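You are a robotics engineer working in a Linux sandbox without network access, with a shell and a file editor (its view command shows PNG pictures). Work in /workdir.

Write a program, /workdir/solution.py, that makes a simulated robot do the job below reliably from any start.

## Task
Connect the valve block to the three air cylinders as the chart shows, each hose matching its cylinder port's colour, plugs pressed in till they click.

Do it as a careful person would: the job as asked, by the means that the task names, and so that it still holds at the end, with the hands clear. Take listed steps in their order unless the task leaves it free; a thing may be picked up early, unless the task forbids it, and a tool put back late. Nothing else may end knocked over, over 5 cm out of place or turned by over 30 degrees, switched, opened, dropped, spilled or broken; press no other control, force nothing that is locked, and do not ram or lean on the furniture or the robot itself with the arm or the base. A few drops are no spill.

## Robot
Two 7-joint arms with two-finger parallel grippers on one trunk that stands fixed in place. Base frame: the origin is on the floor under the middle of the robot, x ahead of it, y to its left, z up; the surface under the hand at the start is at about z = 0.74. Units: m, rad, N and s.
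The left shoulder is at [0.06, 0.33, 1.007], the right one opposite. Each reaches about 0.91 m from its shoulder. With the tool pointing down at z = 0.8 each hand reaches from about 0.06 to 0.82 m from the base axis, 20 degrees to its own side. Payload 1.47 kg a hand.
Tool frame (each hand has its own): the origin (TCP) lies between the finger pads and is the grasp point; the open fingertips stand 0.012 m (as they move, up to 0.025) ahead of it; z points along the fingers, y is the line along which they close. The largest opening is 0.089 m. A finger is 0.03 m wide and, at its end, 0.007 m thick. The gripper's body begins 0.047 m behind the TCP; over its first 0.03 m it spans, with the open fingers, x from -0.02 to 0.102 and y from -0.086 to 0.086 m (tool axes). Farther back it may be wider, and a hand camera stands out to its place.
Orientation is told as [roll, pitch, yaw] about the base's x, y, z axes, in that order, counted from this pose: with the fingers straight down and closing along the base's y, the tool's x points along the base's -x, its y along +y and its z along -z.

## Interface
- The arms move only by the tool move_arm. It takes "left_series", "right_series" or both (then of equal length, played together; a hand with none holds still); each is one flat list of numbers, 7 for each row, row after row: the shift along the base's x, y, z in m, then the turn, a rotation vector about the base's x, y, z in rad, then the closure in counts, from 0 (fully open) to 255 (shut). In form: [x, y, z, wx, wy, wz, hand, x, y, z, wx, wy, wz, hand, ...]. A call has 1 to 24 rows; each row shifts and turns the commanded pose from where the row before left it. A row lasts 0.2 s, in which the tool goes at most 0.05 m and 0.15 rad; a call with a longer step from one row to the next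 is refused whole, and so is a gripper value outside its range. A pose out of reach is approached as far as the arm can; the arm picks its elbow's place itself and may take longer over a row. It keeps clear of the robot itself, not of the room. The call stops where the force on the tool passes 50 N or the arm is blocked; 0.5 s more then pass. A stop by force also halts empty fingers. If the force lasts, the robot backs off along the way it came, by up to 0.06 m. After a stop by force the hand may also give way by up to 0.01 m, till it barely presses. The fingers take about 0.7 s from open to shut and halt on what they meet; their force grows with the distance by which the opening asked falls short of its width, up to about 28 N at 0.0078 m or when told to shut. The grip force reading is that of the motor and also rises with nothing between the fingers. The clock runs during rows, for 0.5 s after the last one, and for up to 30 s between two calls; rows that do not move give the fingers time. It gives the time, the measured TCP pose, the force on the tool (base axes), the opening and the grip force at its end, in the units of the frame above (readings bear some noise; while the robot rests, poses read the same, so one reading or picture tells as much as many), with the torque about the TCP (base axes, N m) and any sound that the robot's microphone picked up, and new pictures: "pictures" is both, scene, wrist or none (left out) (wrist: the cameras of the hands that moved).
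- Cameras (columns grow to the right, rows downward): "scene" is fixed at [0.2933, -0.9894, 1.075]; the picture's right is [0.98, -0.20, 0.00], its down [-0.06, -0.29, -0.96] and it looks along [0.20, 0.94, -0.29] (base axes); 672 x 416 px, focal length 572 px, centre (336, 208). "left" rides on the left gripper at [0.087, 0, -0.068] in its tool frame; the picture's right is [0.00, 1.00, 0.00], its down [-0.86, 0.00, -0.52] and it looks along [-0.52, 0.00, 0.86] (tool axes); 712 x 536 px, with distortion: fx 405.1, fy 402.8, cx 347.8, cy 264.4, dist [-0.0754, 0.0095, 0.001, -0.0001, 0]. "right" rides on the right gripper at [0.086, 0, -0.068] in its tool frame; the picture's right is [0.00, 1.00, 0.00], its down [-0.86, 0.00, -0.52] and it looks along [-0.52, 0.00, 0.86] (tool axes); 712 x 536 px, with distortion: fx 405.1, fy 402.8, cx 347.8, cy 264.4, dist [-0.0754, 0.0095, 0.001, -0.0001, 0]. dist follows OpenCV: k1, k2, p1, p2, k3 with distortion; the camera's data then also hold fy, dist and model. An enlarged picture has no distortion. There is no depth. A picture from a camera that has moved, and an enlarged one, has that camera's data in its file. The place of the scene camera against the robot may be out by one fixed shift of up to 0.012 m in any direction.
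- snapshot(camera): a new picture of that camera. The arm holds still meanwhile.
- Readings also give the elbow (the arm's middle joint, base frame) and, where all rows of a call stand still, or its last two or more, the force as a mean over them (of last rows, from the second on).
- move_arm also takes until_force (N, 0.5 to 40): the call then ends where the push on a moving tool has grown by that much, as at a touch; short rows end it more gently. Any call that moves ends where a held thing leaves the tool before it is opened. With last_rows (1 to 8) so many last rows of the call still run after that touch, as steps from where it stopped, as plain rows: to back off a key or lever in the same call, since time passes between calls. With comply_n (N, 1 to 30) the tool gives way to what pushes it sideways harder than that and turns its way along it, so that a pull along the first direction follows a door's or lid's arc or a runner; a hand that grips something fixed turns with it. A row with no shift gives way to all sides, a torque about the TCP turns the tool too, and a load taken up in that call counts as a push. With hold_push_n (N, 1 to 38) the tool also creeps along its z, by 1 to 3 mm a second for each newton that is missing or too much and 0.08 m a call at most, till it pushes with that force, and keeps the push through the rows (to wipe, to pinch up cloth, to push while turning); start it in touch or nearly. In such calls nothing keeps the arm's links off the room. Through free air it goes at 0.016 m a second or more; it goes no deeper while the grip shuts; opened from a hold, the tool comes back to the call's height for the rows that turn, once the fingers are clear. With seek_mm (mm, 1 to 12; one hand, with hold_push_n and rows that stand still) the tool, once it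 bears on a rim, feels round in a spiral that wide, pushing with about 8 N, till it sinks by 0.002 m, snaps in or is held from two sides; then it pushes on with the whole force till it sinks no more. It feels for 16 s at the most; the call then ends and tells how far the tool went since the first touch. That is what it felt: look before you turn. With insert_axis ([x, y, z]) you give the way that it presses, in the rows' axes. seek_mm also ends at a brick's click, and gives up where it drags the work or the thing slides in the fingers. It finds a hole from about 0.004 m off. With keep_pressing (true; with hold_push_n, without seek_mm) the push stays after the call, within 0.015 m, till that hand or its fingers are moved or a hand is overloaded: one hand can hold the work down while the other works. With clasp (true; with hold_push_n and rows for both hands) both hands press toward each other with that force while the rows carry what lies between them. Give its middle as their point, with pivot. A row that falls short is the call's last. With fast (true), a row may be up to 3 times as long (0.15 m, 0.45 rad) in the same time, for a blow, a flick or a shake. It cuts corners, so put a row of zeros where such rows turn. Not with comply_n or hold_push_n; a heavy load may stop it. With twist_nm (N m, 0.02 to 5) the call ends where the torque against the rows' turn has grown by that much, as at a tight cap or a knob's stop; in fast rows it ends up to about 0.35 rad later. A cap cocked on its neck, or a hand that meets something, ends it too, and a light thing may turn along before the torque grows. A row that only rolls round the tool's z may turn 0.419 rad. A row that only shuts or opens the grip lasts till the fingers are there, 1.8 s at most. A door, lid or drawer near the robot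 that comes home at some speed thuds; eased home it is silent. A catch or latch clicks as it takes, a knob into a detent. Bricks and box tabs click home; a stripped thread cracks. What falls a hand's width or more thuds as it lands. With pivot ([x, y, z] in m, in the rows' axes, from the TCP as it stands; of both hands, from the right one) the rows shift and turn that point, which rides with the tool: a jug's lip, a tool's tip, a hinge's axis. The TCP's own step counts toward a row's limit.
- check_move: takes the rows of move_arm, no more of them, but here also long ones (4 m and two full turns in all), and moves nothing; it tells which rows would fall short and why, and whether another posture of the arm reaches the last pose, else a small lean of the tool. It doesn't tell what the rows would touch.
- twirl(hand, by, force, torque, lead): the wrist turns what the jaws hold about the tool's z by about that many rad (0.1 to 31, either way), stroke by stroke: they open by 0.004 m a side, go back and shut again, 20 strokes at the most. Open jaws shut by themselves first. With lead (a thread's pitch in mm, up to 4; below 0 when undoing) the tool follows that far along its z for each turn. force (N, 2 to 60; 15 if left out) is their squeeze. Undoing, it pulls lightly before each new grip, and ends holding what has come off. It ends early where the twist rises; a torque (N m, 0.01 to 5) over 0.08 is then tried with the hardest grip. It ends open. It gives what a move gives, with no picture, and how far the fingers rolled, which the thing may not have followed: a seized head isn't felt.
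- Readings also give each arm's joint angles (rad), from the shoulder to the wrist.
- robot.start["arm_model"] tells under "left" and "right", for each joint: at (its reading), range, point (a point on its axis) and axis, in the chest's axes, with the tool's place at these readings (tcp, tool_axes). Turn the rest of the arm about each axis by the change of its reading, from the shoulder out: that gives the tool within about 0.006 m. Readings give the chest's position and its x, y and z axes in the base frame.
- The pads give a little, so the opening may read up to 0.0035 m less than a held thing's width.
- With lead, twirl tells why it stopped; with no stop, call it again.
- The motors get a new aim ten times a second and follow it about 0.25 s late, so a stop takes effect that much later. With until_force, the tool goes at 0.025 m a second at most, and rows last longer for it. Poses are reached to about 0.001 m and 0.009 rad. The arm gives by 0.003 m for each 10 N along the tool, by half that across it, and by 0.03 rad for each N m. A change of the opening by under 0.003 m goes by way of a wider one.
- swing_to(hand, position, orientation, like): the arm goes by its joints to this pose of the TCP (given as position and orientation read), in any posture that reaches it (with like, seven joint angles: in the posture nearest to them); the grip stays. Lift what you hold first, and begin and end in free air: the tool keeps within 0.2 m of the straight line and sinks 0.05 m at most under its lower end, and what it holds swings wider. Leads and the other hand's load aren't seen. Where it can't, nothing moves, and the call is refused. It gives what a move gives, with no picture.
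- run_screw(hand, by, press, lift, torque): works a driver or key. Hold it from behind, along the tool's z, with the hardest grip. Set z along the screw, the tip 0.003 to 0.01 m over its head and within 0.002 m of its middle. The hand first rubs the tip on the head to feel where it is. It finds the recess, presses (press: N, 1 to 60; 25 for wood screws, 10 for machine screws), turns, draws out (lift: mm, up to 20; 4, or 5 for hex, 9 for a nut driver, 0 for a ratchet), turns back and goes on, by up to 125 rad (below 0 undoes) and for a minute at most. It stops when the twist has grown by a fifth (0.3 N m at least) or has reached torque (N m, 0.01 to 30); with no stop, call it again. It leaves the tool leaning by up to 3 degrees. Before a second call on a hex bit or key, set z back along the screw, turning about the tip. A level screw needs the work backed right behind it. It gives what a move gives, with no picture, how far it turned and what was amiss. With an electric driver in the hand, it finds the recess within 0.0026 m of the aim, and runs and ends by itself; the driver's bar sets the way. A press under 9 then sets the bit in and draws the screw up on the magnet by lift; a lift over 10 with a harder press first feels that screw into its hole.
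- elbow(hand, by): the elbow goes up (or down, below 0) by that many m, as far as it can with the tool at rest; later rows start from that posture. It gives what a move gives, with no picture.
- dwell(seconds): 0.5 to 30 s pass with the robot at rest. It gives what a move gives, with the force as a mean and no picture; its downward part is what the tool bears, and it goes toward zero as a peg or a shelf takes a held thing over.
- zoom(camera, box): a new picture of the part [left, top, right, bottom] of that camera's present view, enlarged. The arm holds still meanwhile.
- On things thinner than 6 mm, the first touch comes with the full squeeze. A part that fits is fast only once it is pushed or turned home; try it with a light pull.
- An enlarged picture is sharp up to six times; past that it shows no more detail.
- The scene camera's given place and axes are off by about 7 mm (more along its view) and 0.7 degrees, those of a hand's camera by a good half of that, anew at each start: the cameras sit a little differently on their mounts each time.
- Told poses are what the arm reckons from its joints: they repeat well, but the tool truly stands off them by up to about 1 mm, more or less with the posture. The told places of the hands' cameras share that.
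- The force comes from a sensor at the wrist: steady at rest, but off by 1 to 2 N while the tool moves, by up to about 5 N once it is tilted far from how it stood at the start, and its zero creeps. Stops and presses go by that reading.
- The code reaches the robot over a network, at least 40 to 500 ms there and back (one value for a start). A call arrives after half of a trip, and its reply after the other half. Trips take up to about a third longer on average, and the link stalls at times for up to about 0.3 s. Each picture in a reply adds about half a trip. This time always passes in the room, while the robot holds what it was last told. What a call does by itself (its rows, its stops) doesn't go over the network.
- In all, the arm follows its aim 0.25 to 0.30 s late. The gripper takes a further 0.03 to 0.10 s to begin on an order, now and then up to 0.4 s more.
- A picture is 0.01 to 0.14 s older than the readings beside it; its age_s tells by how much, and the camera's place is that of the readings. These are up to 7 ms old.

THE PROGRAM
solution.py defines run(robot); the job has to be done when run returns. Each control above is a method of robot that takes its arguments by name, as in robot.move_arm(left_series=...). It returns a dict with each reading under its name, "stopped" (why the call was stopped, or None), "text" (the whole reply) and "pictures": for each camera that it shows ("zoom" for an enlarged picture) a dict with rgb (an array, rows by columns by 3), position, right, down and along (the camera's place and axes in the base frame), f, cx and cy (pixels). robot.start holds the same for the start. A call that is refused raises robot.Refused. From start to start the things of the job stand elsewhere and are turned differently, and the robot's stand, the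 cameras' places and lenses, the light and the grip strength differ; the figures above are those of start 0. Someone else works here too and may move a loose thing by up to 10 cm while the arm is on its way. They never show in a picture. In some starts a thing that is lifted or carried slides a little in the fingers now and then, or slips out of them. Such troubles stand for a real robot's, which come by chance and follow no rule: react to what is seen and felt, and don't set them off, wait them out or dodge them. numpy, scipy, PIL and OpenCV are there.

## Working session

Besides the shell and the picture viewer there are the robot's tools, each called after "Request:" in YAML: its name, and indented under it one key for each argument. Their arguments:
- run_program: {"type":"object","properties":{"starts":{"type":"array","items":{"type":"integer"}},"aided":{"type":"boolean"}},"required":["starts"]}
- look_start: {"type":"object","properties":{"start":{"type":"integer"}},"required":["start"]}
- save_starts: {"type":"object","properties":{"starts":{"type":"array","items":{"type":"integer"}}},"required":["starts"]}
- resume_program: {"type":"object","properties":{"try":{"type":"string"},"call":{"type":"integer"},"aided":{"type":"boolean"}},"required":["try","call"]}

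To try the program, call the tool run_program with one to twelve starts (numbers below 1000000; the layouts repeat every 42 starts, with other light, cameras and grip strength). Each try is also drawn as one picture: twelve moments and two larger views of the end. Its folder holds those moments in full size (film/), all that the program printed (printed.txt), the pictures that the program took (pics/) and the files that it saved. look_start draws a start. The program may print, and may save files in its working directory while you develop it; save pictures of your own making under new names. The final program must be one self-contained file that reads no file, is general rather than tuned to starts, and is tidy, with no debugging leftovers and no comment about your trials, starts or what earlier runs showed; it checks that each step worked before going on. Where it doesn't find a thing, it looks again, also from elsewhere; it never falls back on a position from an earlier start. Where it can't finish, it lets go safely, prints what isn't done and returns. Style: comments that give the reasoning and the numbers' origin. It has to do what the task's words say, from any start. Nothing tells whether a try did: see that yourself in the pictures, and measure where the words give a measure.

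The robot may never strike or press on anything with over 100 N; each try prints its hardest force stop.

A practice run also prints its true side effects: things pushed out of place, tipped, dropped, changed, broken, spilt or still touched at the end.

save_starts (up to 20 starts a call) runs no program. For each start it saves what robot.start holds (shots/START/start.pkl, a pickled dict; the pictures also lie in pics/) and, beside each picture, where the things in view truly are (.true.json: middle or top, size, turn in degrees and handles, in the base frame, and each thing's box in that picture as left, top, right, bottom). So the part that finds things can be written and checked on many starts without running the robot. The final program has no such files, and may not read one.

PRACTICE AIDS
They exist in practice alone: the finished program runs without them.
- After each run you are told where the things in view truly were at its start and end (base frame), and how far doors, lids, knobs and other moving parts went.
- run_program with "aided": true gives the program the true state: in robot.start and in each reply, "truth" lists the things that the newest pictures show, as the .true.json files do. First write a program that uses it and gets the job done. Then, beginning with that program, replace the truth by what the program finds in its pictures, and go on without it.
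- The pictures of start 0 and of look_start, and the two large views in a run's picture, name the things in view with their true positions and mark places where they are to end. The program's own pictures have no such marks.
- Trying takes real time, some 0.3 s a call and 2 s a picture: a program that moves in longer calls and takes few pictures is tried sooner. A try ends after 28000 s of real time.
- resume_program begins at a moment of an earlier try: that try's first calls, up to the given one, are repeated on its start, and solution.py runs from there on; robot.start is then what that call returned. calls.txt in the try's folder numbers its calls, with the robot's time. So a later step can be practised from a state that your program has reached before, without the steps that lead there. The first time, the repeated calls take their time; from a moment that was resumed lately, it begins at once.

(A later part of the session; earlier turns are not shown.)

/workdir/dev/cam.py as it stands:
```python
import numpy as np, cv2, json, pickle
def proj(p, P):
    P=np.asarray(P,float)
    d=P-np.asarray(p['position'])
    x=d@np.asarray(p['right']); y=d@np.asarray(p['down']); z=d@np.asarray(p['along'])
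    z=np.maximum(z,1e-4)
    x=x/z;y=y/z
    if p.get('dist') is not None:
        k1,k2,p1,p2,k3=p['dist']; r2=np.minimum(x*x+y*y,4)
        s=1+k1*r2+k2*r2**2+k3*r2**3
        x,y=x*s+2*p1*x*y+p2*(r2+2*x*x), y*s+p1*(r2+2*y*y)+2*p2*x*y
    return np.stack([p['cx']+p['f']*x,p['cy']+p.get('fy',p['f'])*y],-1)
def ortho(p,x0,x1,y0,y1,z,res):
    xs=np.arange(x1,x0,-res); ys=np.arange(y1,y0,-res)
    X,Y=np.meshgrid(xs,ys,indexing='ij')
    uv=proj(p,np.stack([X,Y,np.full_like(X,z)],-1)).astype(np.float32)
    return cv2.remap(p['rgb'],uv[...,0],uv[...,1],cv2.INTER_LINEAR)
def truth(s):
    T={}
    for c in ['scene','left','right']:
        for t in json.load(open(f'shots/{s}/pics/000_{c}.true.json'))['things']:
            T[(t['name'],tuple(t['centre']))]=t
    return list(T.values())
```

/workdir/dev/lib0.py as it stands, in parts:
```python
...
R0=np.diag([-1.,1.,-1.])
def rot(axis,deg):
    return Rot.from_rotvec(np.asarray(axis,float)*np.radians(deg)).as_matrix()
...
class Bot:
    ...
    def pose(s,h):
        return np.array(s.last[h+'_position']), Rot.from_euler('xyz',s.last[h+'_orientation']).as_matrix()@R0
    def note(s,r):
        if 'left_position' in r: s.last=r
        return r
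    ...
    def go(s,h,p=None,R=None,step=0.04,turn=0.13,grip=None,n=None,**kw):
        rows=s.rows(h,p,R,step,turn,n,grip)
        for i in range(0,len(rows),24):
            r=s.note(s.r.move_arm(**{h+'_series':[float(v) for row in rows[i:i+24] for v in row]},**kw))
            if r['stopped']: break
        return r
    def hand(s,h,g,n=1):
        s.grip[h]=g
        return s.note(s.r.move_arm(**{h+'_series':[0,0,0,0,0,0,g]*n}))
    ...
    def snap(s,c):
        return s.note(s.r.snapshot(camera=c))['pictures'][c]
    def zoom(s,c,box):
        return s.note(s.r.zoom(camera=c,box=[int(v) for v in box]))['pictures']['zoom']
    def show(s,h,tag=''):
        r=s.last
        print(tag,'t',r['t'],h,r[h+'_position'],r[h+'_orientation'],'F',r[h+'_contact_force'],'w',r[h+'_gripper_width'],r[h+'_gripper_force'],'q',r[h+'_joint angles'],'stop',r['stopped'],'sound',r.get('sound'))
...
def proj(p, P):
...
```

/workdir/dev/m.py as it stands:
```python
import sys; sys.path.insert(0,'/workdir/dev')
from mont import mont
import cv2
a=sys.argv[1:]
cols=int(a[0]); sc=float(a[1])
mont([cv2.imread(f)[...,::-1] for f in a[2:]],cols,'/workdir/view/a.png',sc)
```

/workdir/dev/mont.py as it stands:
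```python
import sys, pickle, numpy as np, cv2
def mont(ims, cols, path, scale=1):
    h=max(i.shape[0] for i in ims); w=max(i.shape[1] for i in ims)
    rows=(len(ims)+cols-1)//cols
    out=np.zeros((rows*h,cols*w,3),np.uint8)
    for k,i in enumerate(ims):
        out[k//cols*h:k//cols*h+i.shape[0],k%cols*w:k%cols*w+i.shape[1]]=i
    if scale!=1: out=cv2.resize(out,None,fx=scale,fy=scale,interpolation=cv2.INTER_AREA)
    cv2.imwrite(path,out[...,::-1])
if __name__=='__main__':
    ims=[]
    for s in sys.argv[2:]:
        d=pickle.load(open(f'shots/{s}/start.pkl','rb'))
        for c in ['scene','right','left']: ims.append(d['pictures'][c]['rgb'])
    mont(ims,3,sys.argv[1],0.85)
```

View /workdir/view/a.png

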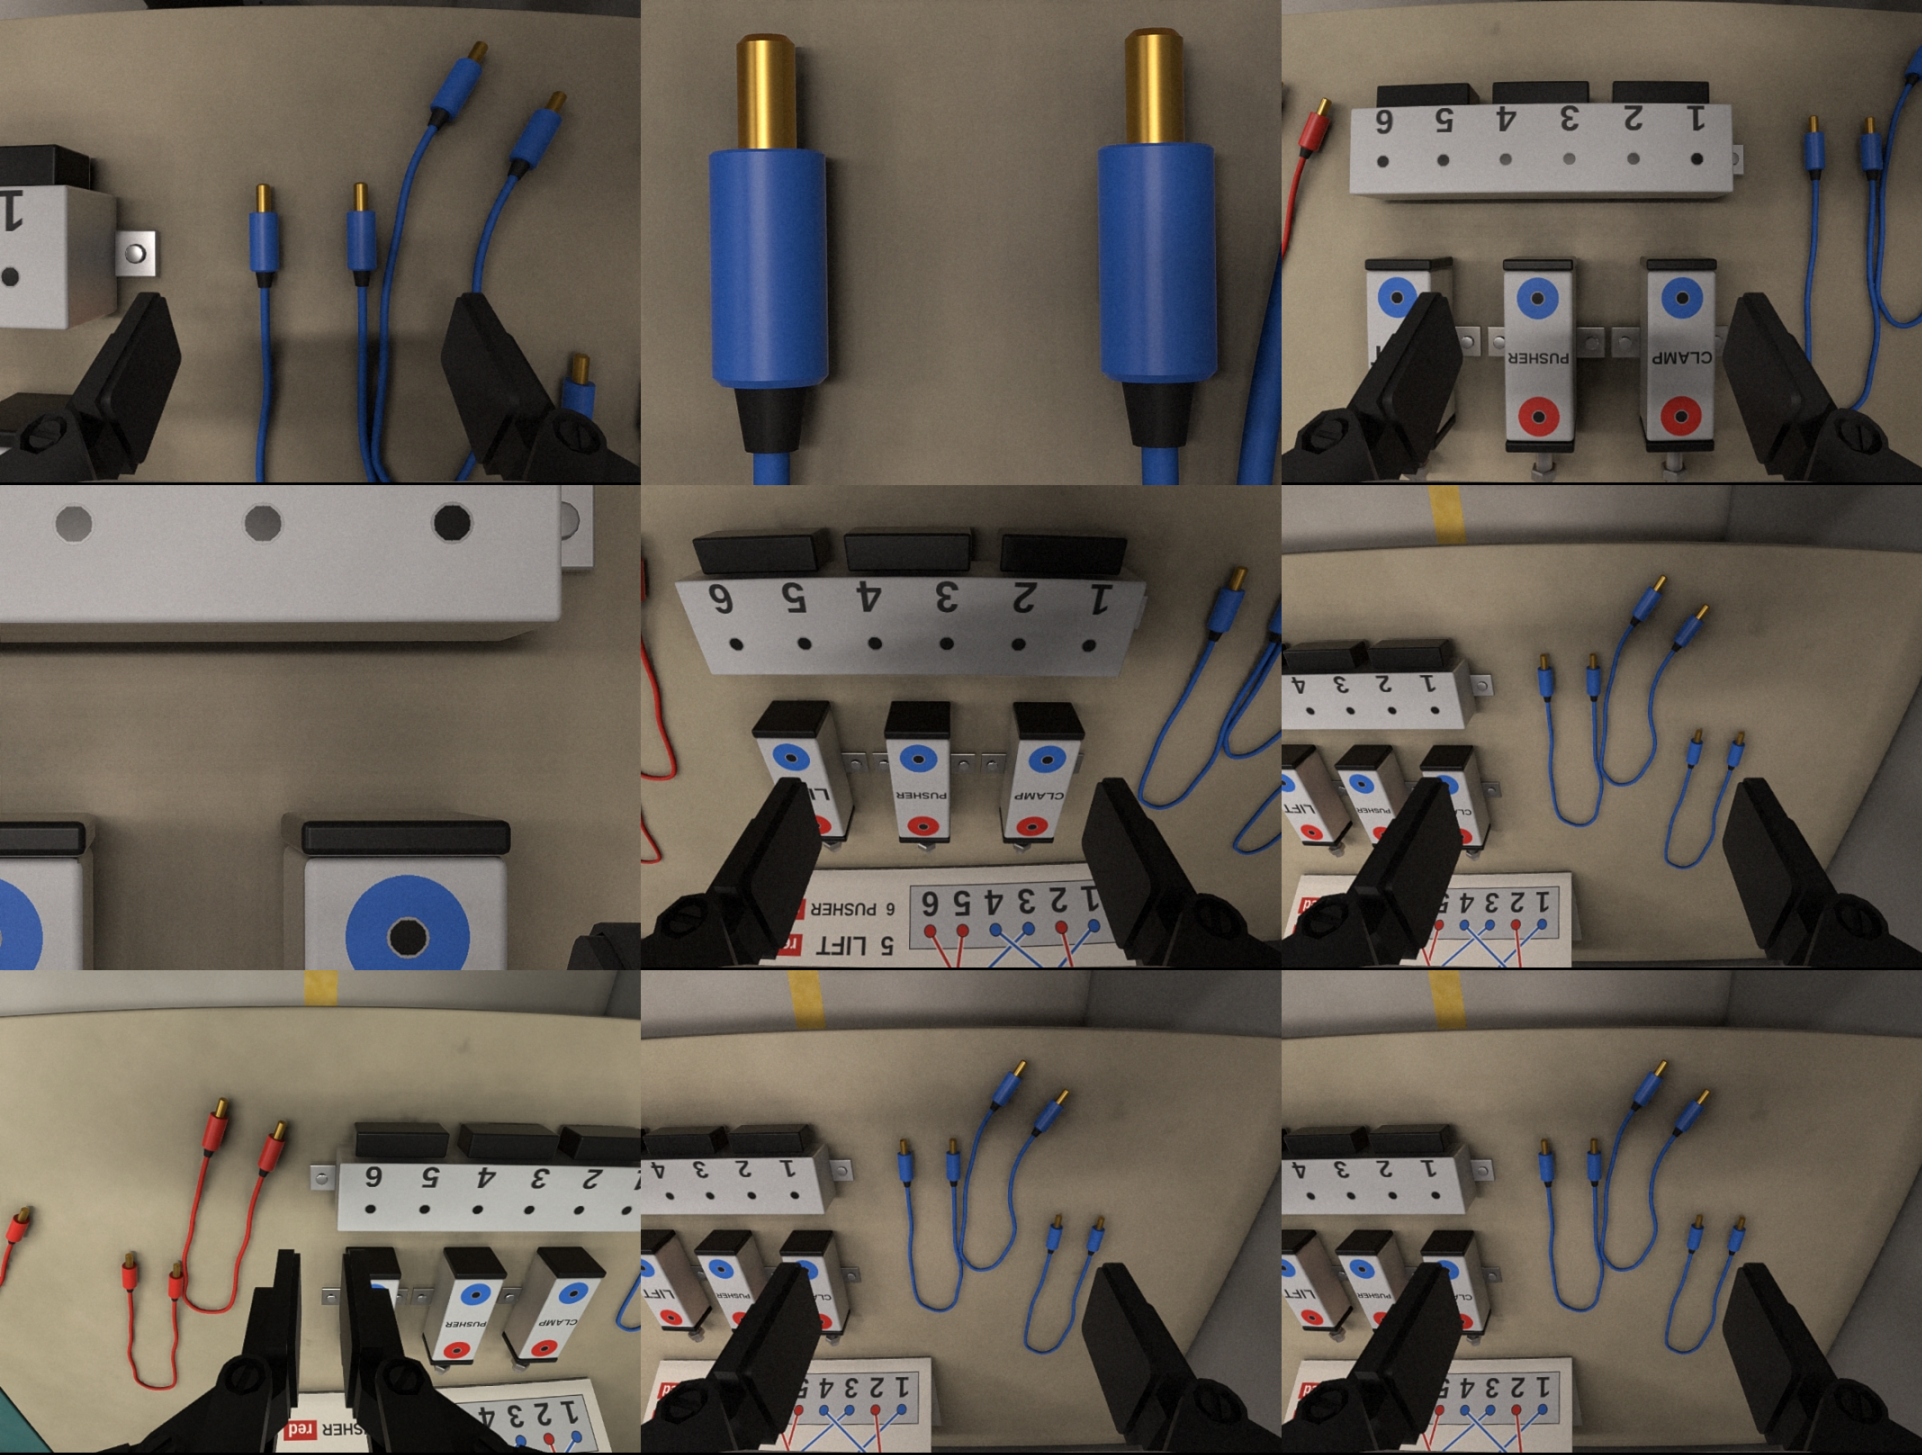

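```bash
cd /workdir; ls runs/005_start0/film; cat > dev/kin.py <<'E'
import numpy as np, pickle
from scipy.spatial.transform import Rotation as Rot
def rodr(a,t):
    K=np.array([[0,-a[2],a[1]],[a[2],0,-a[0]],[-a[1],a[0],0]])
    return np.eye(3)+np.sin(t)*K+(1-np.cos(t))*K@K
class Arm:
    def __init__(s,m,chest):
        s.at=np.array(m['at']); s.lo,s.hi=np.array(m['range']).T
        s.pt=np.array(m['point'])+chest; s.ax=np.array(m['axis']); s.ax/=np.linalg.norm(s.ax,axis=1)[:,None]
        s.tcp=np.array(m['tcp'])+chest; s.R=np.array(m['tool_axes']).T
    def fk(s,q):
        R=np.eye(3); t=np.zeros(3); P=[];A=[]
        for i in range(7):
            p=R@s.pt[i]+t; a=R@s.ax[i]; P.append(p);A.append(a)
            D=rodr(a,q[i]-s.at[i]); R=D@R; t=D@(t-p)+p
        return R@s.tcp+t,R@s.R,np.array(P),np.array(A)
    def ik(s,p,R,q,n=80,margin=0.05):
        q=np.array(q,float)
        for _ in range(n):
            tp,tR,P,A=s.fk(q)
            e=np.r_[p-tp,0.3*Rot.from_matrix(R@tR.T).as_rotvec()]
            if np.linalg.norm(e)<3e-4: return q,True
            J=np.vstack([np.cross(A,tp-P).T,0.3*A.T])
            free=np.ones(7,bool)
            for _ in range(3):
                Jf=J*free
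                dq=Jf.T@np.linalg.solve(Jf@Jf.T+1e-4*np.eye(6),e)
                bad=((q<=s.lo+margin+1e-9)&(dq<0))|((q>=s.hi-margin-1e-9)&(dq>0))
                if not bad.any(): break
                free&=~bad
            q=np.clip(q+dq*min(1,0.3/max(1e-9,np.abs(dq).max())),s.lo+margin,s.hi-margin)
        return q,False
def arms():
    d=pickle.load(open('/workdir/shots/0/start.pkl','rb'))
    return {h:Arm(d['arm_model'][h],np.array([0,0,1.007])) for h in('left','right')}
E
cat > dev/reach.py <<'E'
import sys; sys.path.insert(0,'dev')
from kin import *
from lib0 import rot,X,Y,Z,R0
A=arms(); rng=np.random.default_rng(0)
a=A['left']
print(np.round(a.fk(np.zeros(7))[2],3),np.round(a.fk(np.zeros(7))[0],3),np.round(a.fk(np.zeros(7))[1],2))
def ok(a,p,R):
    best=None
    for k in range(6):
        q0=a.at.copy() if k==0 else np.r_[rng.uniform(-1,1.5),rng.uniform(-.5,1.2),rng.uniform(-1,1),rng.uniform(.5,2.5),rng.uniform(-2,2),rng.uniform(-1,2.5),rng.uniform(-3,3)]
        q,g=a.ik(np.array(p),R,q0,40)
        if g and a.fk(q)[2][3:,2].min()>0.82: return True
    return False
for th in (20,30,45,60):
  print('pick tilt',th,'(count of yaw -35,0,35 reachable)')
  for x in (0.75,0.7,0.65,0.6,0.55,0.5,0.4,0.3):
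    print(x,[sum(ok(a,[x,y,0.75],rot(Z,yw)@rot(Y,th)@R0) for yw in(-35,0,35)) for y in (0.55,0.33,0.1,-0.1,-0.3)])
E
python3 dev/reach.py; python3 - <<'E'
import cv2,sys
sys.path.insert(0,'/workdir/dev')
from mont import mont
ims=[cv2.resize(cv2.imread(f'/workdir/shots/{s}/pics/000_scene.png')[y0:y0+220,x0:x0+260,::-1],None,fx=2,fy=2,interpolation=cv2.INTER_CUBIC) for s,x0,y0 in[(3,230,20),(4,120,0),(6,200,0)]]
mont(ims,3,'/workdir/view/a.png')
E
```

```text
00_0s.png
01_7s.png
02_7s.png
03_14s.png
04_14s.png
05_19s.png
06_19s.png
07_26s.png
08_26s.png
09_32s.png
10_32s.png
11_37s.png
[[ 0.06   0.33   1.007]
 [ 0.06   0.33   1.007]
 [ 0.06   0.33   1.3  ]
 [ 0.113  0.33   1.3  ]
 [ 0.035  0.33   1.642]
 [ 0.035  0.33   1.642]
 [-0.041  0.33   1.739]] [-0.041  0.33   1.889] [[-1. -0.  0.]
 [ 0. -1. -0.]
 [ 0. -0.  1.]]
pick tilt 20 (count of yaw -35,0,35 reachable)
0.75 [0, 0, 0, 0, 0]
0.7 [0, 2, 0, 0, 0]
0.65 [2, 3, 3, 0, 0]
0.6 [3, 3, 3, 1, 0]
0.55 [3, 3, 3, 2, 0]
0.5 [3, 3, 3, 3, 0]
0.4 [3, 3, 3, 3, 1]
0.3 [3, 3, 3, 3, 2]
pick tilt 30 (count of yaw -35,0,35 reachable)
0.75 [0, 0, 0, 0, 0]
0.7 [0, 0, 0, 0, 0]
0.65 [1, 3, 1, 0, 0]
0.6 [3, 3, 3, 0, 0]
0.55 [3, 3, 3, 1, 0]
0.5 [3, 3, 3, 2, 0]
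0.4 [3, 3, 3, 3, 1]
0.3 [3, 3, 3, 3, 1]
pick tilt 45 (count of yaw -35,0,35 reachable)
0.75 [0, 0, 0, 0, 0]
0.7 [0, 0, 0, 0, 0]
0.65 [0, 0, 0, 0, 0]
0.6 [1, 2, 1, 0, 0]
0.55 [2, 3, 2, 1, 0]
0.5 [3, 3, 3, 1, 0]
0.4 [3, 3, 3, 2, 1]
0.3 [3, 3, 3, 3, 1]
pick tilt 60 (count of yaw -35,0,35 reachable)
0.75 [0, 0, 0, 0, 0]
0.7 [0, 0, 0, 0, 0]
0.65 [0, 0, 0, 0, 0]
0.6 [0, 0, 0, 0, 0]
0.55 [1, 2, 1, 0, 0]
0.5 [1, 3, 1, 1, 0]
0.4 [3, 3, 3, 1, 0]
0.3 [3, 3, 3, 2, 1]
```

View /workdir/view/a.png

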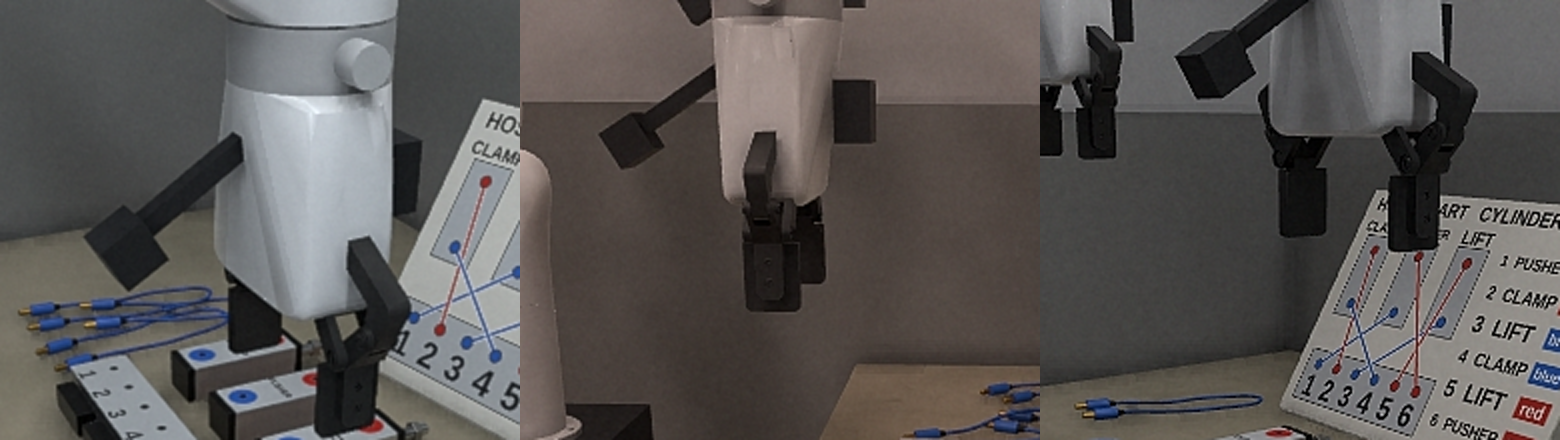

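View /workdir/runs/005_start0/film.png

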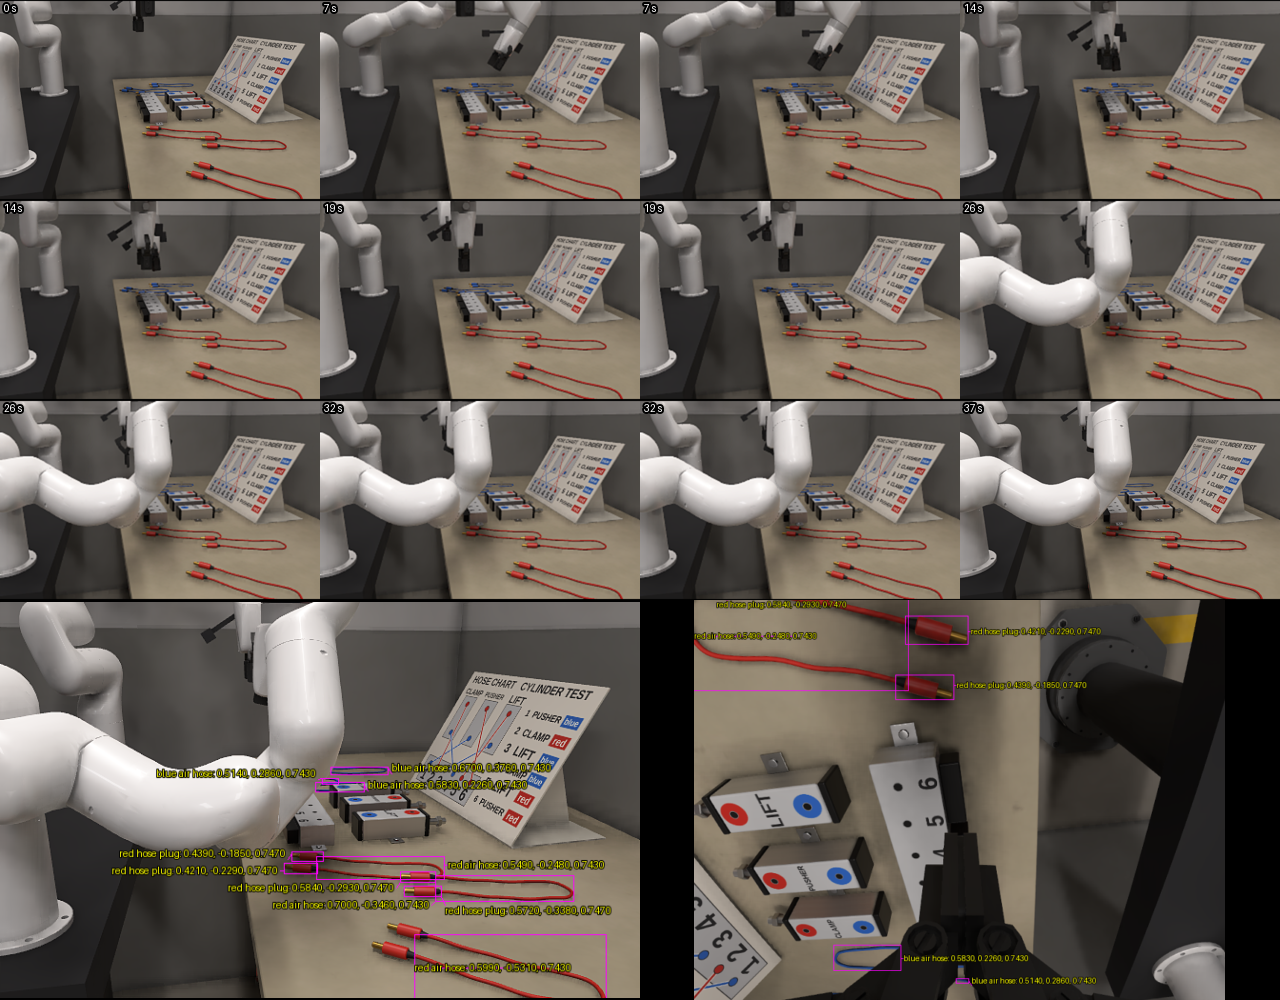

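```bash
cd /workdir; cat > dev/geo.py <<'E'
import sys; sys.path.insert(0,'dev')
from cam import *
def load(b):
    p=json.load(open(b+'.json')); p['rgb']=cv2.imread(b+'.png')[...,::-1].copy(); return p
def ray(p,uv):
    uv=np.array(uv,float).reshape(-1,1,2)
    K=np.array([[p['f'],0,p['cx']],[0,p.get('fy',p['f']),p['cy']],[0,0,1]])
    n=cv2.undistortPoints(uv,K,np.array(p.get('dist',[0,0,0,0,0]),float)).reshape(-1,2)
    d=n[:,:1]*p['right']+n[:,1:]*np.array(p['down'])+np.array(p['along'])
    return d/np.linalg.norm(d,axis=1)[:,None]
def tri(obs):
    A=np.zeros((3,3));b=np.zeros(3)
    for p,uv in obs:
        d=ray(p,uv)[0]; M=np.eye(3)-np.outer(d,d); A+=M; b+=M@p['position']
    return np.linalg.solve(A,b)
def dark(p,uv,r=9):
    g=p['rgb'].astype(float).max(2); u,v=map(int,uv)
    w=g[v-r:v+r+1,u-r:u+r+1]; m=np.clip((np.percentile(w,85)-w)/(np.percentile(w,85)-w.min())-0.3,0,0.4)
    yy,xx=np.mgrid[-r:r+1,-r:r+1]; return u+(m*xx).sum()/m.sum(),v+(m*yy).sum()/m.sum()
if __name__=='__main__':
    a=load('runs/005_start0/pics/006_left'); b=load('runs/005_start0/pics/009_left')
    A=[(1696,159),(1633,159),(1569,159),(1505,159),(1443,160),(1383,161),(1682,298),(1538,298),(1397,298),(1681,416),(1539,417)]
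    B=[(1089,646),(1018,644),(946,643),(875,643),(804,643),(736,644),(1047,760),(918,759),(791,758),(1032,827),(923,826)]
    for (u,v),(s,t) in zip(A,B):
        pa=dark(a,(u/0.9-1424,v/0.9)); pb=dark(b,(s/0.9-712,t/0.9-539))
        print(np.round(tri([(a,pa),(b,pb)]),4))
    def on(p,uv,z):
        d=ray(p,uv)[0]; return np.round(p['position']+d*(z-p['position'][2])/d[2],4)
    for u,v in [(1351,108),(1731,104),(1733,190),(1350,193),(1377,86),(1709,82),(1504,270),(1574,270),(1506,440),(1574,440),(1504,260)]:
        print(on(a,(u/0.9-1424,v/0.9),0.79))
    c=load('runs/005_start0/pics/002_left'); print('edge',on(c,(300,6),0.74),on(c,(600,25),0.74))
E
python3 dev/geo.py
```

```text
[0.4745 0.0986 0.7804]
[0.4745 0.0576 0.7805]
[0.4744 0.0166 0.7805]
[ 0.4745 -0.0243  0.7805]
[ 0.4746 -0.0653  0.7804]
[ 0.4746 -0.1063  0.7802]
[0.5652 0.0893 0.779 ]
[ 0.565  -0.0041  0.779 ]
[ 0.5651 -0.0974  0.7789]
[0.6449 0.0896 0.7777]
[ 0.6446 -0.0042  0.7779]
[ 0.4414 -0.1236  0.79  ]
[0.4416 0.1187 0.79  ]
[0.4962 0.1191 0.79  ]
[ 0.4967 -0.123   0.79  ]
[ 0.4275 -0.1064  0.79  ]
[0.4276 0.105  0.79  ]
[ 0.5458 -0.0231  0.79  ]
[0.5458 0.0202 0.79  ]
[ 0.6543 -0.0234  0.79  ]
[0.6538 0.0197 0.79  ]
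[ 0.5396 -0.0231  0.79  ]
edge [0.3394 0.2035 0.74  ] [0.3457 0.3427 0.74  ]
```

```bash
cd /workdir; cat >> dev/lib0.py <<'E'
def sz(b,P,half=0.12):
    s=b.r.start['pictures']['scene'] if 'scene' in b.r.start['pictures'] else SC
    u,v=proj(s,P); w=max(56,s['f']*half/np.linalg.norm(np.array(P)-s['position'])); h=w*0.62
    u=np.clip(u,w,672-w); v=np.clip(v,h,416-h)
    return b.zoom('scene',[u-w,v-h,u+w,v+h])
SC={"position": [0.2933, -0.9894, 1.075], "right": [0.9788, -0.2047, 0.0], "down": [-0.0597, -0.2854, -0.9565], "along": [0.1958, 0.9363, -0.2916], "f": 571.5, "cx": 336.0, "cy": 208.0}
def RB(az,phi):
    "tool leaning so that it points toward azimuth az by phi from straight down; camera on that side"
    return rot(Z,az)@rot(Y,-phi)@rot(Z,180)@R0
def plugs(r):
    T=r.get('truth'); T=T['things'] if isinstance(T,dict) else T
    return [(t['name'][0],t['centre'],t['yaw'],t['tilt']) for t in T or [] if 'plug' in t['name']]
E
cat > dev/e2.py <<'E'
def run(robot):
    b=Bot(robot); h='left'
    b.go('right',[0.3,-0.45,1.1],None)
    b.go(h,[0.464,0.201,0.95],RB(-90,0)); b.go(h,None,RB(0,0),grip=175); b.show(h)
    b.go(h,[0.466,0.201,0.79],RB(1,0)); b.show(h); b.snap(h)
    b.go(h,[0.466,0.201,0.75],None,step=0.004,until_force=5); b.show(h,'touch')
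    p,R=b.pose(h); b.go(h,p+[0,0,0.002]); b.show(h)
    b.hand(h,255); b.show(h,'closed'); b.snap(h); print(plugs(b.last))
    p,R=b.pose(h)
    for z in (0.05,0.12,0.2):
        b.go(h,p+[0,0,z],step=0.02); b.show(h); sz(b,[0.52,0.2,0.85],0.25); print(plugs(b.last))
    b.snap(h)
    b.go(h,[0.45,0.2,0.92],RB(1,70),step=0.02); b.show(h); sz(b,[0.52,0.2,0.85],0.25); print(plugs(b.last)); b.snap(h)
    b.go(h,[0.45,0.1,0.87],RB(1,90),step=0.02); b.show(h); sz(b,[0.52,0.2,0.85],0.25); print(plugs(b.last)); b.snap(h)
E
cat dev/lib0.py dev/e2.py > solution.py
```

```text
(no output)
```

Request:
run_program:
  starts: [0]
  aided: true

```text
start 0: the program ran to its end; ended at 34 s after 22 calls; force stops 0; side effects: air hose blue0 b is still touched; picture: runs/006_start0/film.png
truly, at the start (base frame, m): blue air hose middle [0.583, 0.226, 0.743]; blue hose plug middle [0.457, 0.248, 0.747], turned -89.0 degrees; blue hose plug middle [0.457, 0.201, 0.747], turned -89.0 degrees; red air hose middle [0.549, -0.248, 0.743]; red hose plug middle [0.439, -0.185, 0.747], turned -112.0 degrees; red hose plug middle [0.421, -0.229, 0.747], turned -112.0 degrees; blue air hose middle [0.514, 0.286, 0.743]; blue hose plug middle [0.407, 0.339, 0.747], turned -121.0 degrees; blue hose plug middle [0.383, 0.299, 0.747], turned -121.0 degrees; blue air hose middle [0.67, 0.376, 0.743]; blue hose plug middle [0.545, 0.407, 0.747], turned -93.0 degrees; blue hose plug middle [0.543, 0.36, 0.747], turned -93.0 degrees; red air hose middle [0.7, -0.346, 0.743]; red hose plug middle [0.584, -0.293, 0.747], turned -104.0 degrees; red hose plug middle [0.572, -0.338, 0.747], turned -104.0 degrees; red air hose middle [0.599, -0.531, 0.743]
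truly, at the end (base frame, m): blue air hose middle [0.548, 0.165, 0.844]; blue hose plug middle [0.451, 0.259, 0.748], turned -129.0 degrees; blue hose plug middle [0.469, 0.1, 0.861], turned -89.0 degrees; red air hose middle [0.549, -0.248, 0.743]; red hose plug middle [0.439, -0.185, 0.747], turned -112.0 degrees; red hose plug middle [0.421, -0.229, 0.747], turned -112.0 degrees; blue air hose middle [0.514, 0.286, 0.743]; blue hose plug middle [0.407, 0.339, 0.747], turned -121.0 degrees; blue hose plug middle [0.383, 0.299, 0.747], turned -121.0 degrees; blue air hose middle [0.67, 0.376, 0.743]; blue hose plug middle [0.545, 0.407, 0.747], turned -93.0 degrees; blue hose plug middle [0.543, 0.36, 0.747], turned -93.0 degrees; red air hose middle [0.7, -0.346, 0.743]; red hose plug middle [0.584, -0.293, 0.747], turned -104.0 degrees; red hose plug middle [0.572, -0.338, 0.747], turned -104.0 degrees; red air hose middle [0.599, -0.531, 0.743]
45, 0.407, 0.747], -93.0, 90), ('b', [0.543, 0.36, 0.747], -93.0, 90), ('r', [0.584, -0.293, 0.747], -104.0, 90), ('r', [0.572, -0.338, 0.747], -104.0, 90)]
 t 21.7 left [0.4659, 0.2, 0.8866] [-0.003, 0.005, -3.126] F [-0.1, 0.0, -0.4] w 0.014 27.4 q [0.368, -0.038, -0.056, 2.334, -0.009, 0.843, 0.335] stop None sound None
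[('b', [0.454, 0.257, 0.747], -98.0, 90), ('b', [0.458, 0.2, 0.867], -89.0, 90), ('r', [0.439, -0.185, 0.747], -112.0, 90), ('r', [0.421, -0.229, 0.747], -112.0, 90), ('b', [0.407, 0.339, 0.747], -121.0, 90), ('b', [0.383, 0.299, 0.747], -121.0, 90), ('b', [0.545, 0.407, 0.747], -93.0, 90), ('b', [0.543, 0.36, 0.747], -93.0, 90), ('r', [0.584, -0.293, 0.747], -104.0, 90), ('r', [0.572, -0.338, 0.747], -104.0, 90)]
 t 24.1 left [0.4657, 0.2003, 0.9662] [-0.003, 0.005, -3.126] F [0.4, 0.0, -0.5] w 0.014 28.3 q [0.363, -0.143, -0.049, 2.201, -0.014, 1.082, 0.337] stop None sound None
[('b', [0.453, 0.259, 0.747], -104.0, 90), ('b', [0.457, 0.2, 0.947], -89.0, 90), ('r', [0.439, -0.185, 0.747], -112.0, 90), ('r', [0.421, -0.229, 0.747], -112.0, 90), ('b', [0.407, 0.339, 0.747], -121.0, 90), ('b', [0.383, 0.299, 0.747], -121.0, 90), ('b', [0.545, 0.407, 0.747], -93.0, 90), ('b', [0.543, 0.36, 0.747], -93.0, 90), ('r', [0.584, -0.293, 0.747], -104.0, 90), ('r', [0.572, -0.338, 0.747], -104.0, 90)]
 t 29.2 left [0.4505, 0.2003, 0.9202] [0.014, 1.218, -3.11] F [0.1, 0.4, -0.1] w 0.014 27.9 q [0.735, -0.391, -0.244, 2.896, -2.337, 0.768, 2.604] stop None sound None
[('b', [0.451, 0.259, 0.748], -130.0, 75), ('b', [0.466, 0.2, 0.905], -89.0, 21), ('r', [0.439, -0.185, 0.747], -112.0, 90), ('r', [0.421, -0.229, 0.747], -112.0, 90), ('b', [0.407, 0.339, 0.747], -121.0, 90), ('b', [0.383, 0.299, 0.747], -121.0, 90), ('b', [0.545, 0.407, 0.747], -93.0, 90), ('b', [0.543, 0.36, 0.747], -93.0, 90), ('r', [0.584, -0.293, 0.747], -104.0, 90), ('r', [0.572, -0.338, 0.747], -104.0, 90)]
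 t 32.6 left [0.4491, 0.1, 0.8698] [0.55, 1.569, -2.576] F [-0.2, 1.3, 0.3] w 0.014 27.5 q [0.986, 0.295, 0.017, 2.693, -2.119, 1.491, 3.009] stop None sound None
[('b', [0.451, 0.259, 0.748], -131.0, 75), ('b', [0.469, 0.1, 0.861], -89.0, 1), ('r', [0.439, -0.185, 0.747], -112.0, 90), ('r', [0.421, -0.229, 0.747], -112.0, 90), ('b', [0.407, 0.339, 0.747], -121.0, 90), ('b', [0.383, 0.299, 0.747], -121.0, 90), ('b', [0.545, 0.407, 0.747], -93.0, 90), ('b', [0.543, 0.36, 0.747], -93.0, 90), ('r', [0.584, -0.293, 0.747], -104.0, 90), ('r', [0.572, -0.338, 0.747], -104.0, 90)]
```

```bash
cd /workdir; grep -v '^\[' runs/006_start0/printed.txt | head -6; python3 dev/m.py 3 0.8 $(ls runs/006_start0/pics/*.png | grep -v 000_ | tail -9)
```

```text
 t 9.2 left [0.4639, 0.2009, 0.9499] [-0.005, 0.0, 3.138] F [0.1, 0.0, -0.2] w 0.0276 0.0 q [0.386, -0.131, -0.072, 2.236, -0.016, 1.038, 0.319] stop None sound None
 t 11.0 left [0.4664, 0.2016, 0.79] [-0.005, -0.005, -3.126] F [-0.3, -0.2, -0.5] w 0.0276 0.0 q [0.37, 0.18, -0.061, 2.4, 0.012, 0.569, 0.316] stop None sound None
touch t 14.5 left [0.466, 0.2002, 0.7646] [-0.005, -0.003, -3.126] F [-0.3, 0.4, 1.1] w 0.0276 0.0 q [0.368, 0.248, -0.056, 2.407, 0.021, 0.492, 0.312] stop stopped in row 9 (left hand): the force on the tool changed by as much as was asked; the commanded pose now lies on the row's line, as far along as the tool got sound None
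 t 15.8 left [0.466, 0.2001, 0.7666] [-0.005, -0.002, -3.126] F [0.0, -0.2, 0.0] w 0.0276 0.1 q [0.37, 0.243, -0.056, 2.407, 0.019, 0.497, 0.314] stop None sound None
closed t 17.2 left [0.4659, 0.2002, 0.7665] [-0.003, 0.005, -3.126] F [-0.2, 0.0, 0.0] w 0.014 28.1 q [0.37, 0.239, -0.056, 2.416, 0.017, 0.483, 0.316] stop None sound None
 t 19.3 left [0.4658, 0.2002, 0.817] [-0.003, 0.005, -3.126] F [-0.1, 0.1, -0.4] w 0.014 27.7 q [0.372, 0.106, -0.059, 2.4, 0.002, 0.634, 0.326] stop None sound None
```

View /workdir/view/a.png

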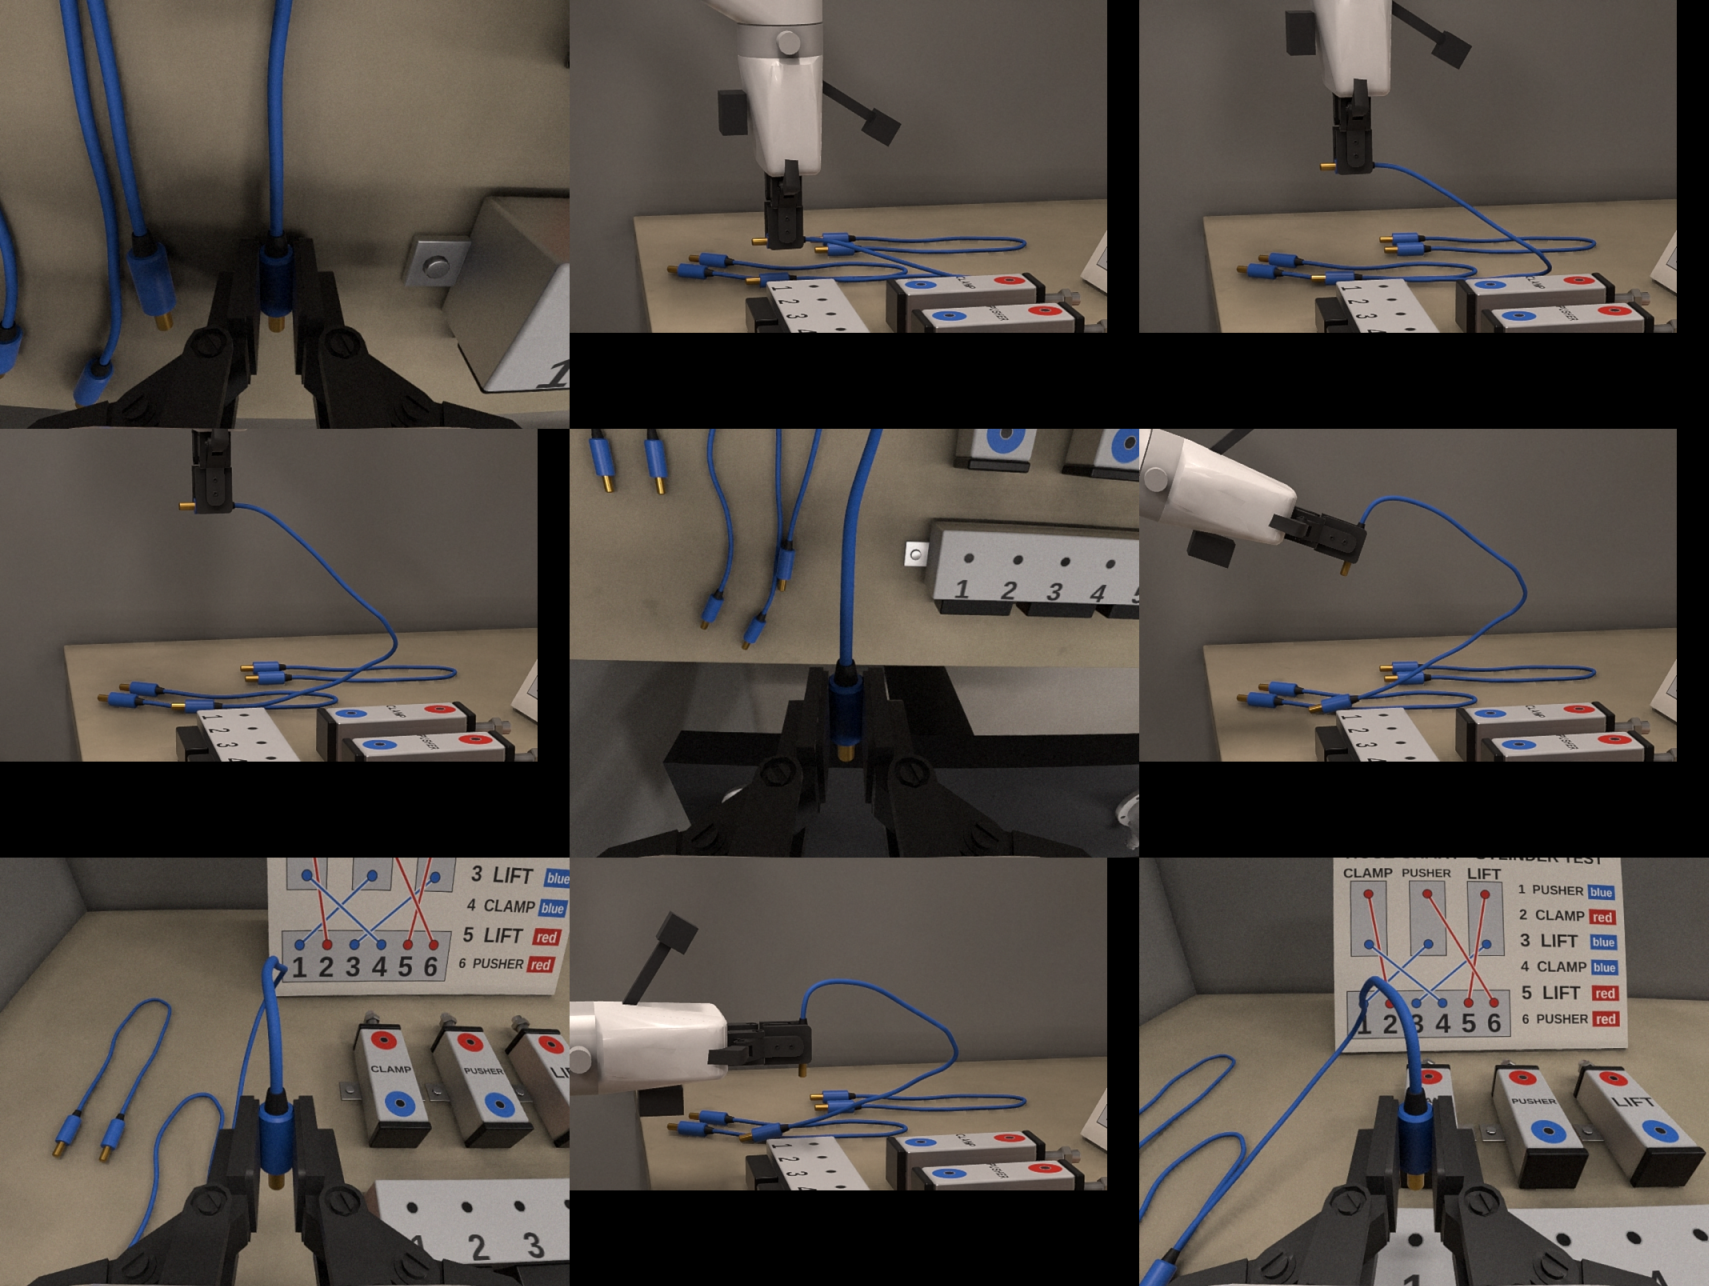

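```bash
cd /workdir; cat >> dev/lib0.py <<'E'
import builtins
_f=open('log.txt','a')
def print(*a): builtins.print(*a,file=_f); _f.flush()
def pick(b,h,C,az,th=10,back=0.004):
    "C truth centre; az = direction from pin to hose"
    R=RB(az,-th); u=-rot(Z,az)@X
    B=np.array(C)-0.007*u
    # tool point on the plug axis
    zt=0.025-(0.006-0.015*np.sin(np.radians(th)))/np.cos(np.radians(th))
    p=B-back*u-R@[0,0,zt]
    b.go(h,p+[0,0,0.05],R,grip=175); b.go(h,p,R,step=0.015); b.hand(h,255); b.show(h,'picked')
    p,R=b.pose(h)
    return R.T@(B+0.028*u-p),R.T@u
E
cat > dev/e3.py <<'E'
def run(robot):
    b=Bot(robot); h='left'
    b.go('right',[0.3,-0.45,1.1],None)
    b.go(h,[0.464,0.201,0.95],RB(-90,0)); b.go(h,None,RB(0,0),grip=175); b.show(h)
    tip,u=pick(b,h,[0.457,0.248,0.747],1); print(tip,u)
    p,R=b.pose(h); b.go(h,p+[0,0,0.1],step=0.03)
    R=RB(0,80); port=np.array([0.4745,0.0986,0.7805])
    b.go(h,[0.45,0.2,0.88],R); b.go(h,port+[0,0,0.03]-R@tip,R); b.show(h); print(plugs(b.last)[:2])
    b.go(h,port+[0,0,0.008]-R@tip,R); b.show(h); pic=b.snap(h); print(plugs(b.last)[:2])
    uu,v=proj(pic,port); b.zoom(h,[uu-89,v-90,uu+89,v+44]); sz(b,port,0.1)
    p,R=b.pose(h)
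    r=b.go(h,p-[0,0,0.016],step=0.002,until_force=4); b.show(h,'down'); print(r['text']); print(plugs(b.last)[:2])
    r=b.note(robot.move_arm(left_series=[0,0,0,0,0,0,255]*3,hold_push_n=20,seek_mm=5,insert_axis=[0,0,-1])); print(r['text']); print(plugs(b.last)[:2])
    sz(b,port,0.1); print(plugs(b.last)[:2]); b.snap(h)
    b.hand(h,170); p,R=b.pose(h); b.go(h,p+[-0.05,0,0.02]); sz(b,[0.52,0.2,0.85],0.25); print(plugs(b.last)[:2]); b.snap(h)
E
cat dev/lib0.py dev/e3.py > solution.py
```

```text
(no output)
```

Request:
run_program:
  starts: [0]
  aided: true

```text
start 0: the program ran to its end; ended at 47 s after 21 calls; force stops 0; side effects: none; picture: runs/007_start0/film.png
truly, at the start (base frame, m): blue air hose middle [0.583, 0.226, 0.743]; blue hose plug middle [0.457, 0.248, 0.747], turned -89.0 degrees; blue hose plug middle [0.457, 0.201, 0.747], turned -89.0 degrees; red air hose middle [0.549, -0.248, 0.743]; red hose plug middle [0.439, -0.185, 0.747], turned -112.0 degrees; red hose plug middle [0.421, -0.229, 0.747], turned -112.0 degrees; blue air hose middle [0.514, 0.286, 0.743]; blue hose plug middle [0.407, 0.339, 0.747], turned -121.0 degrees; blue hose plug middle [0.383, 0.299, 0.747], turned -121.0 degrees; blue air hose middle [0.67, 0.376, 0.743]; blue hose plug middle [0.545, 0.407, 0.747], turned -93.0 degrees; blue hose plug middle [0.543, 0.36, 0.747], turned -93.0 degrees; red air hose middle [0.7, -0.346, 0.743]; red hose plug middle [0.584, -0.293, 0.747], turned -104.0 degrees; red hose plug middle [0.572, -0.338, 0.747], turned -104.0 degrees; red air hose middle [0.599, -0.531, 0.743]
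truly, at the end (base frame, m): blue air hose middle [0.541, 0.083, 0.809]; blue hose plug middle [0.478, 0.1, 0.787], turned -78.0 degrees; blue hose plug middle [0.452, 0.181, 0.748], turned -114.0 degrees; red air hose middle [0.549, -0.248, 0.743]; red hose plug middle [0.439, -0.185, 0.747], turned -112.0 degrees; red hose plug middle [0.421, -0.229, 0.747], turned -112.0 degrees; blue air hose middle [0.514, 0.284, 0.743]; blue hose plug middle [0.387, 0.298, 0.747], turned -125.0 degrees; blue air hose middle [0.67, 0.376, 0.743]; blue hose plug middle [0.545, 0.407, 0.747], turned -93.0 degrees; blue hose plug middle [0.543, 0.36, 0.747], turned -93.0 degrees; red air hose middle [0.7, -0.346, 0.743]; red hose plug middle [0.584, -0.293, 0.747], turned -104.0 degrees; red hose plug middle [0.572, -0.338, 0.747], turned -104.0 degrees; red air hose middle [0.599, -0.531, 0.743]; red hose plug middle [0.516, -0.433, 0.747], turned -130.0 degrees
```

```bash
cd /workdir; R=$(ls -d runs/* | tail -1); ls $R; grep -v -E '^(right|chest|left_(elbow|joint|grip|orient))' $R/log.txt | cut -c1-600; python3 dev/m.py 4 0.65 $(ls $R/pics/*.png | grep -v 000_ | tail -9)
```

```text
calls.txt
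film
film.png
log.txt
pics
printed.txt
solution.py
 t 9.9 left [0.4638, 0.2015, 0.9497] [0.002, -0.003, 3.141] F [0.2, 0.0, -0.2] w 0.0276 0.0 q [0.386, -0.129, -0.075, 2.234, -0.009, 1.04, 0.314] stop None sound None
picked t 15.2 left [0.4728, 0.2485, 0.7703] [-0.002, -0.171, -3.115] F [-0.2, 1.4, 3.0] w 0.014 28.1 q [0.304, 0.3, -0.122, 2.269, 0.103, 0.745, 0.129] stop None sound None
[-3.23050963e-02 -5.37678924e-05  2.92236770e-02] [-0.98537394 -0.00879889  0.17017868]
 t 23.8 left [0.4517, 0.0993, 0.8484] [-0.026, 1.398, 3.117] F [-0.2, 1.1, 0.0] w 0.014 28.2 q [1.019, 0.23, -0.086, 2.684, -2.159, 1.251, 2.957] stop None sound None
[('b', [0.475, 0.099, 0.831], -88.0, 1), ('b', [0.451, 0.181, 0.748], -90.0, 76)]
 t 25.9 left [0.451, 0.0976, 0.8249] [0.026, 1.398, -3.116] F [-0.1, 0.9, 0.4] w 0.014 28.3 q [1.077, 0.33, -0.127, 2.651, -2.155, 1.272, 3.032] stop None sound None
[('b', [0.475, 0.097, 0.808], -88.0, 1), ('b', [0.451, 0.181, 0.748], -103.0, 76)]
down t 30.3 left [0.4515, 0.0975, 0.8181] [0.03, 1.398, -3.112] F [0.2, 0.8, 1.0] w 0.014 27.9 q [1.073, 0.36, -0.122, 2.642, -2.157, 1.283, 3.051] stop stopped in row 7 (left hand): the force on the tool changed by as much as was asked; the commanded pose now lies on the row's line, as far along as the tool got sound None
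t: 30.3
left_position: [0.4515, 0.0975, 0.8181]
left_contact_force: [0.2, 0.8, 1.0]
left_ft_torque: [-0.02, 0.08, -0.14]
left joints allow a turn about the tool's z of: [6.283, 0.0]
stopped in row 7 (left hand): the force on the tool changed by as much as was asked; the commanded pose now lies on the row's line, as far along as the tool got
[('b', [0.475, 0.097, 0.801], -88.0, 1), ('b', [0.452, 0.181, 0.748], -105.0, 76)]
t: 41.7
left_position: [0.4545, 0.1003, 0.8011]
left_contact_force: [0.4, 0.2, 0.9]
left_mean force: [-0.89, 0.73, 8.52]
left_ft_torque: [0.02, 0.04, -0.17]
left joints allow a turn about the tool's z of: [6.283, 0.0]
the left tool went since the first touch: [0.0028, 0.0026, -0.0169]
heard: snap
stopped in row 3 (left hand): it sank and bears again, or is held from two sides; the commanded pose is now the measured one
[('b', [0.478, 0.1, 0.787], -78.0, 0), ('b', [0.452, 0.182, 0.748], -114.0, 76)]
[('b', [0.478, 0.1, 0.787], -78.0, 0), ('b', [0.452, 0.182, 0.748], -114.0, 76)]
[('b', [0.478, 0.1, 0.787], -78.0, 0), ('b', [0.452, 0.181, 0.748], -114.0, 76)]
```

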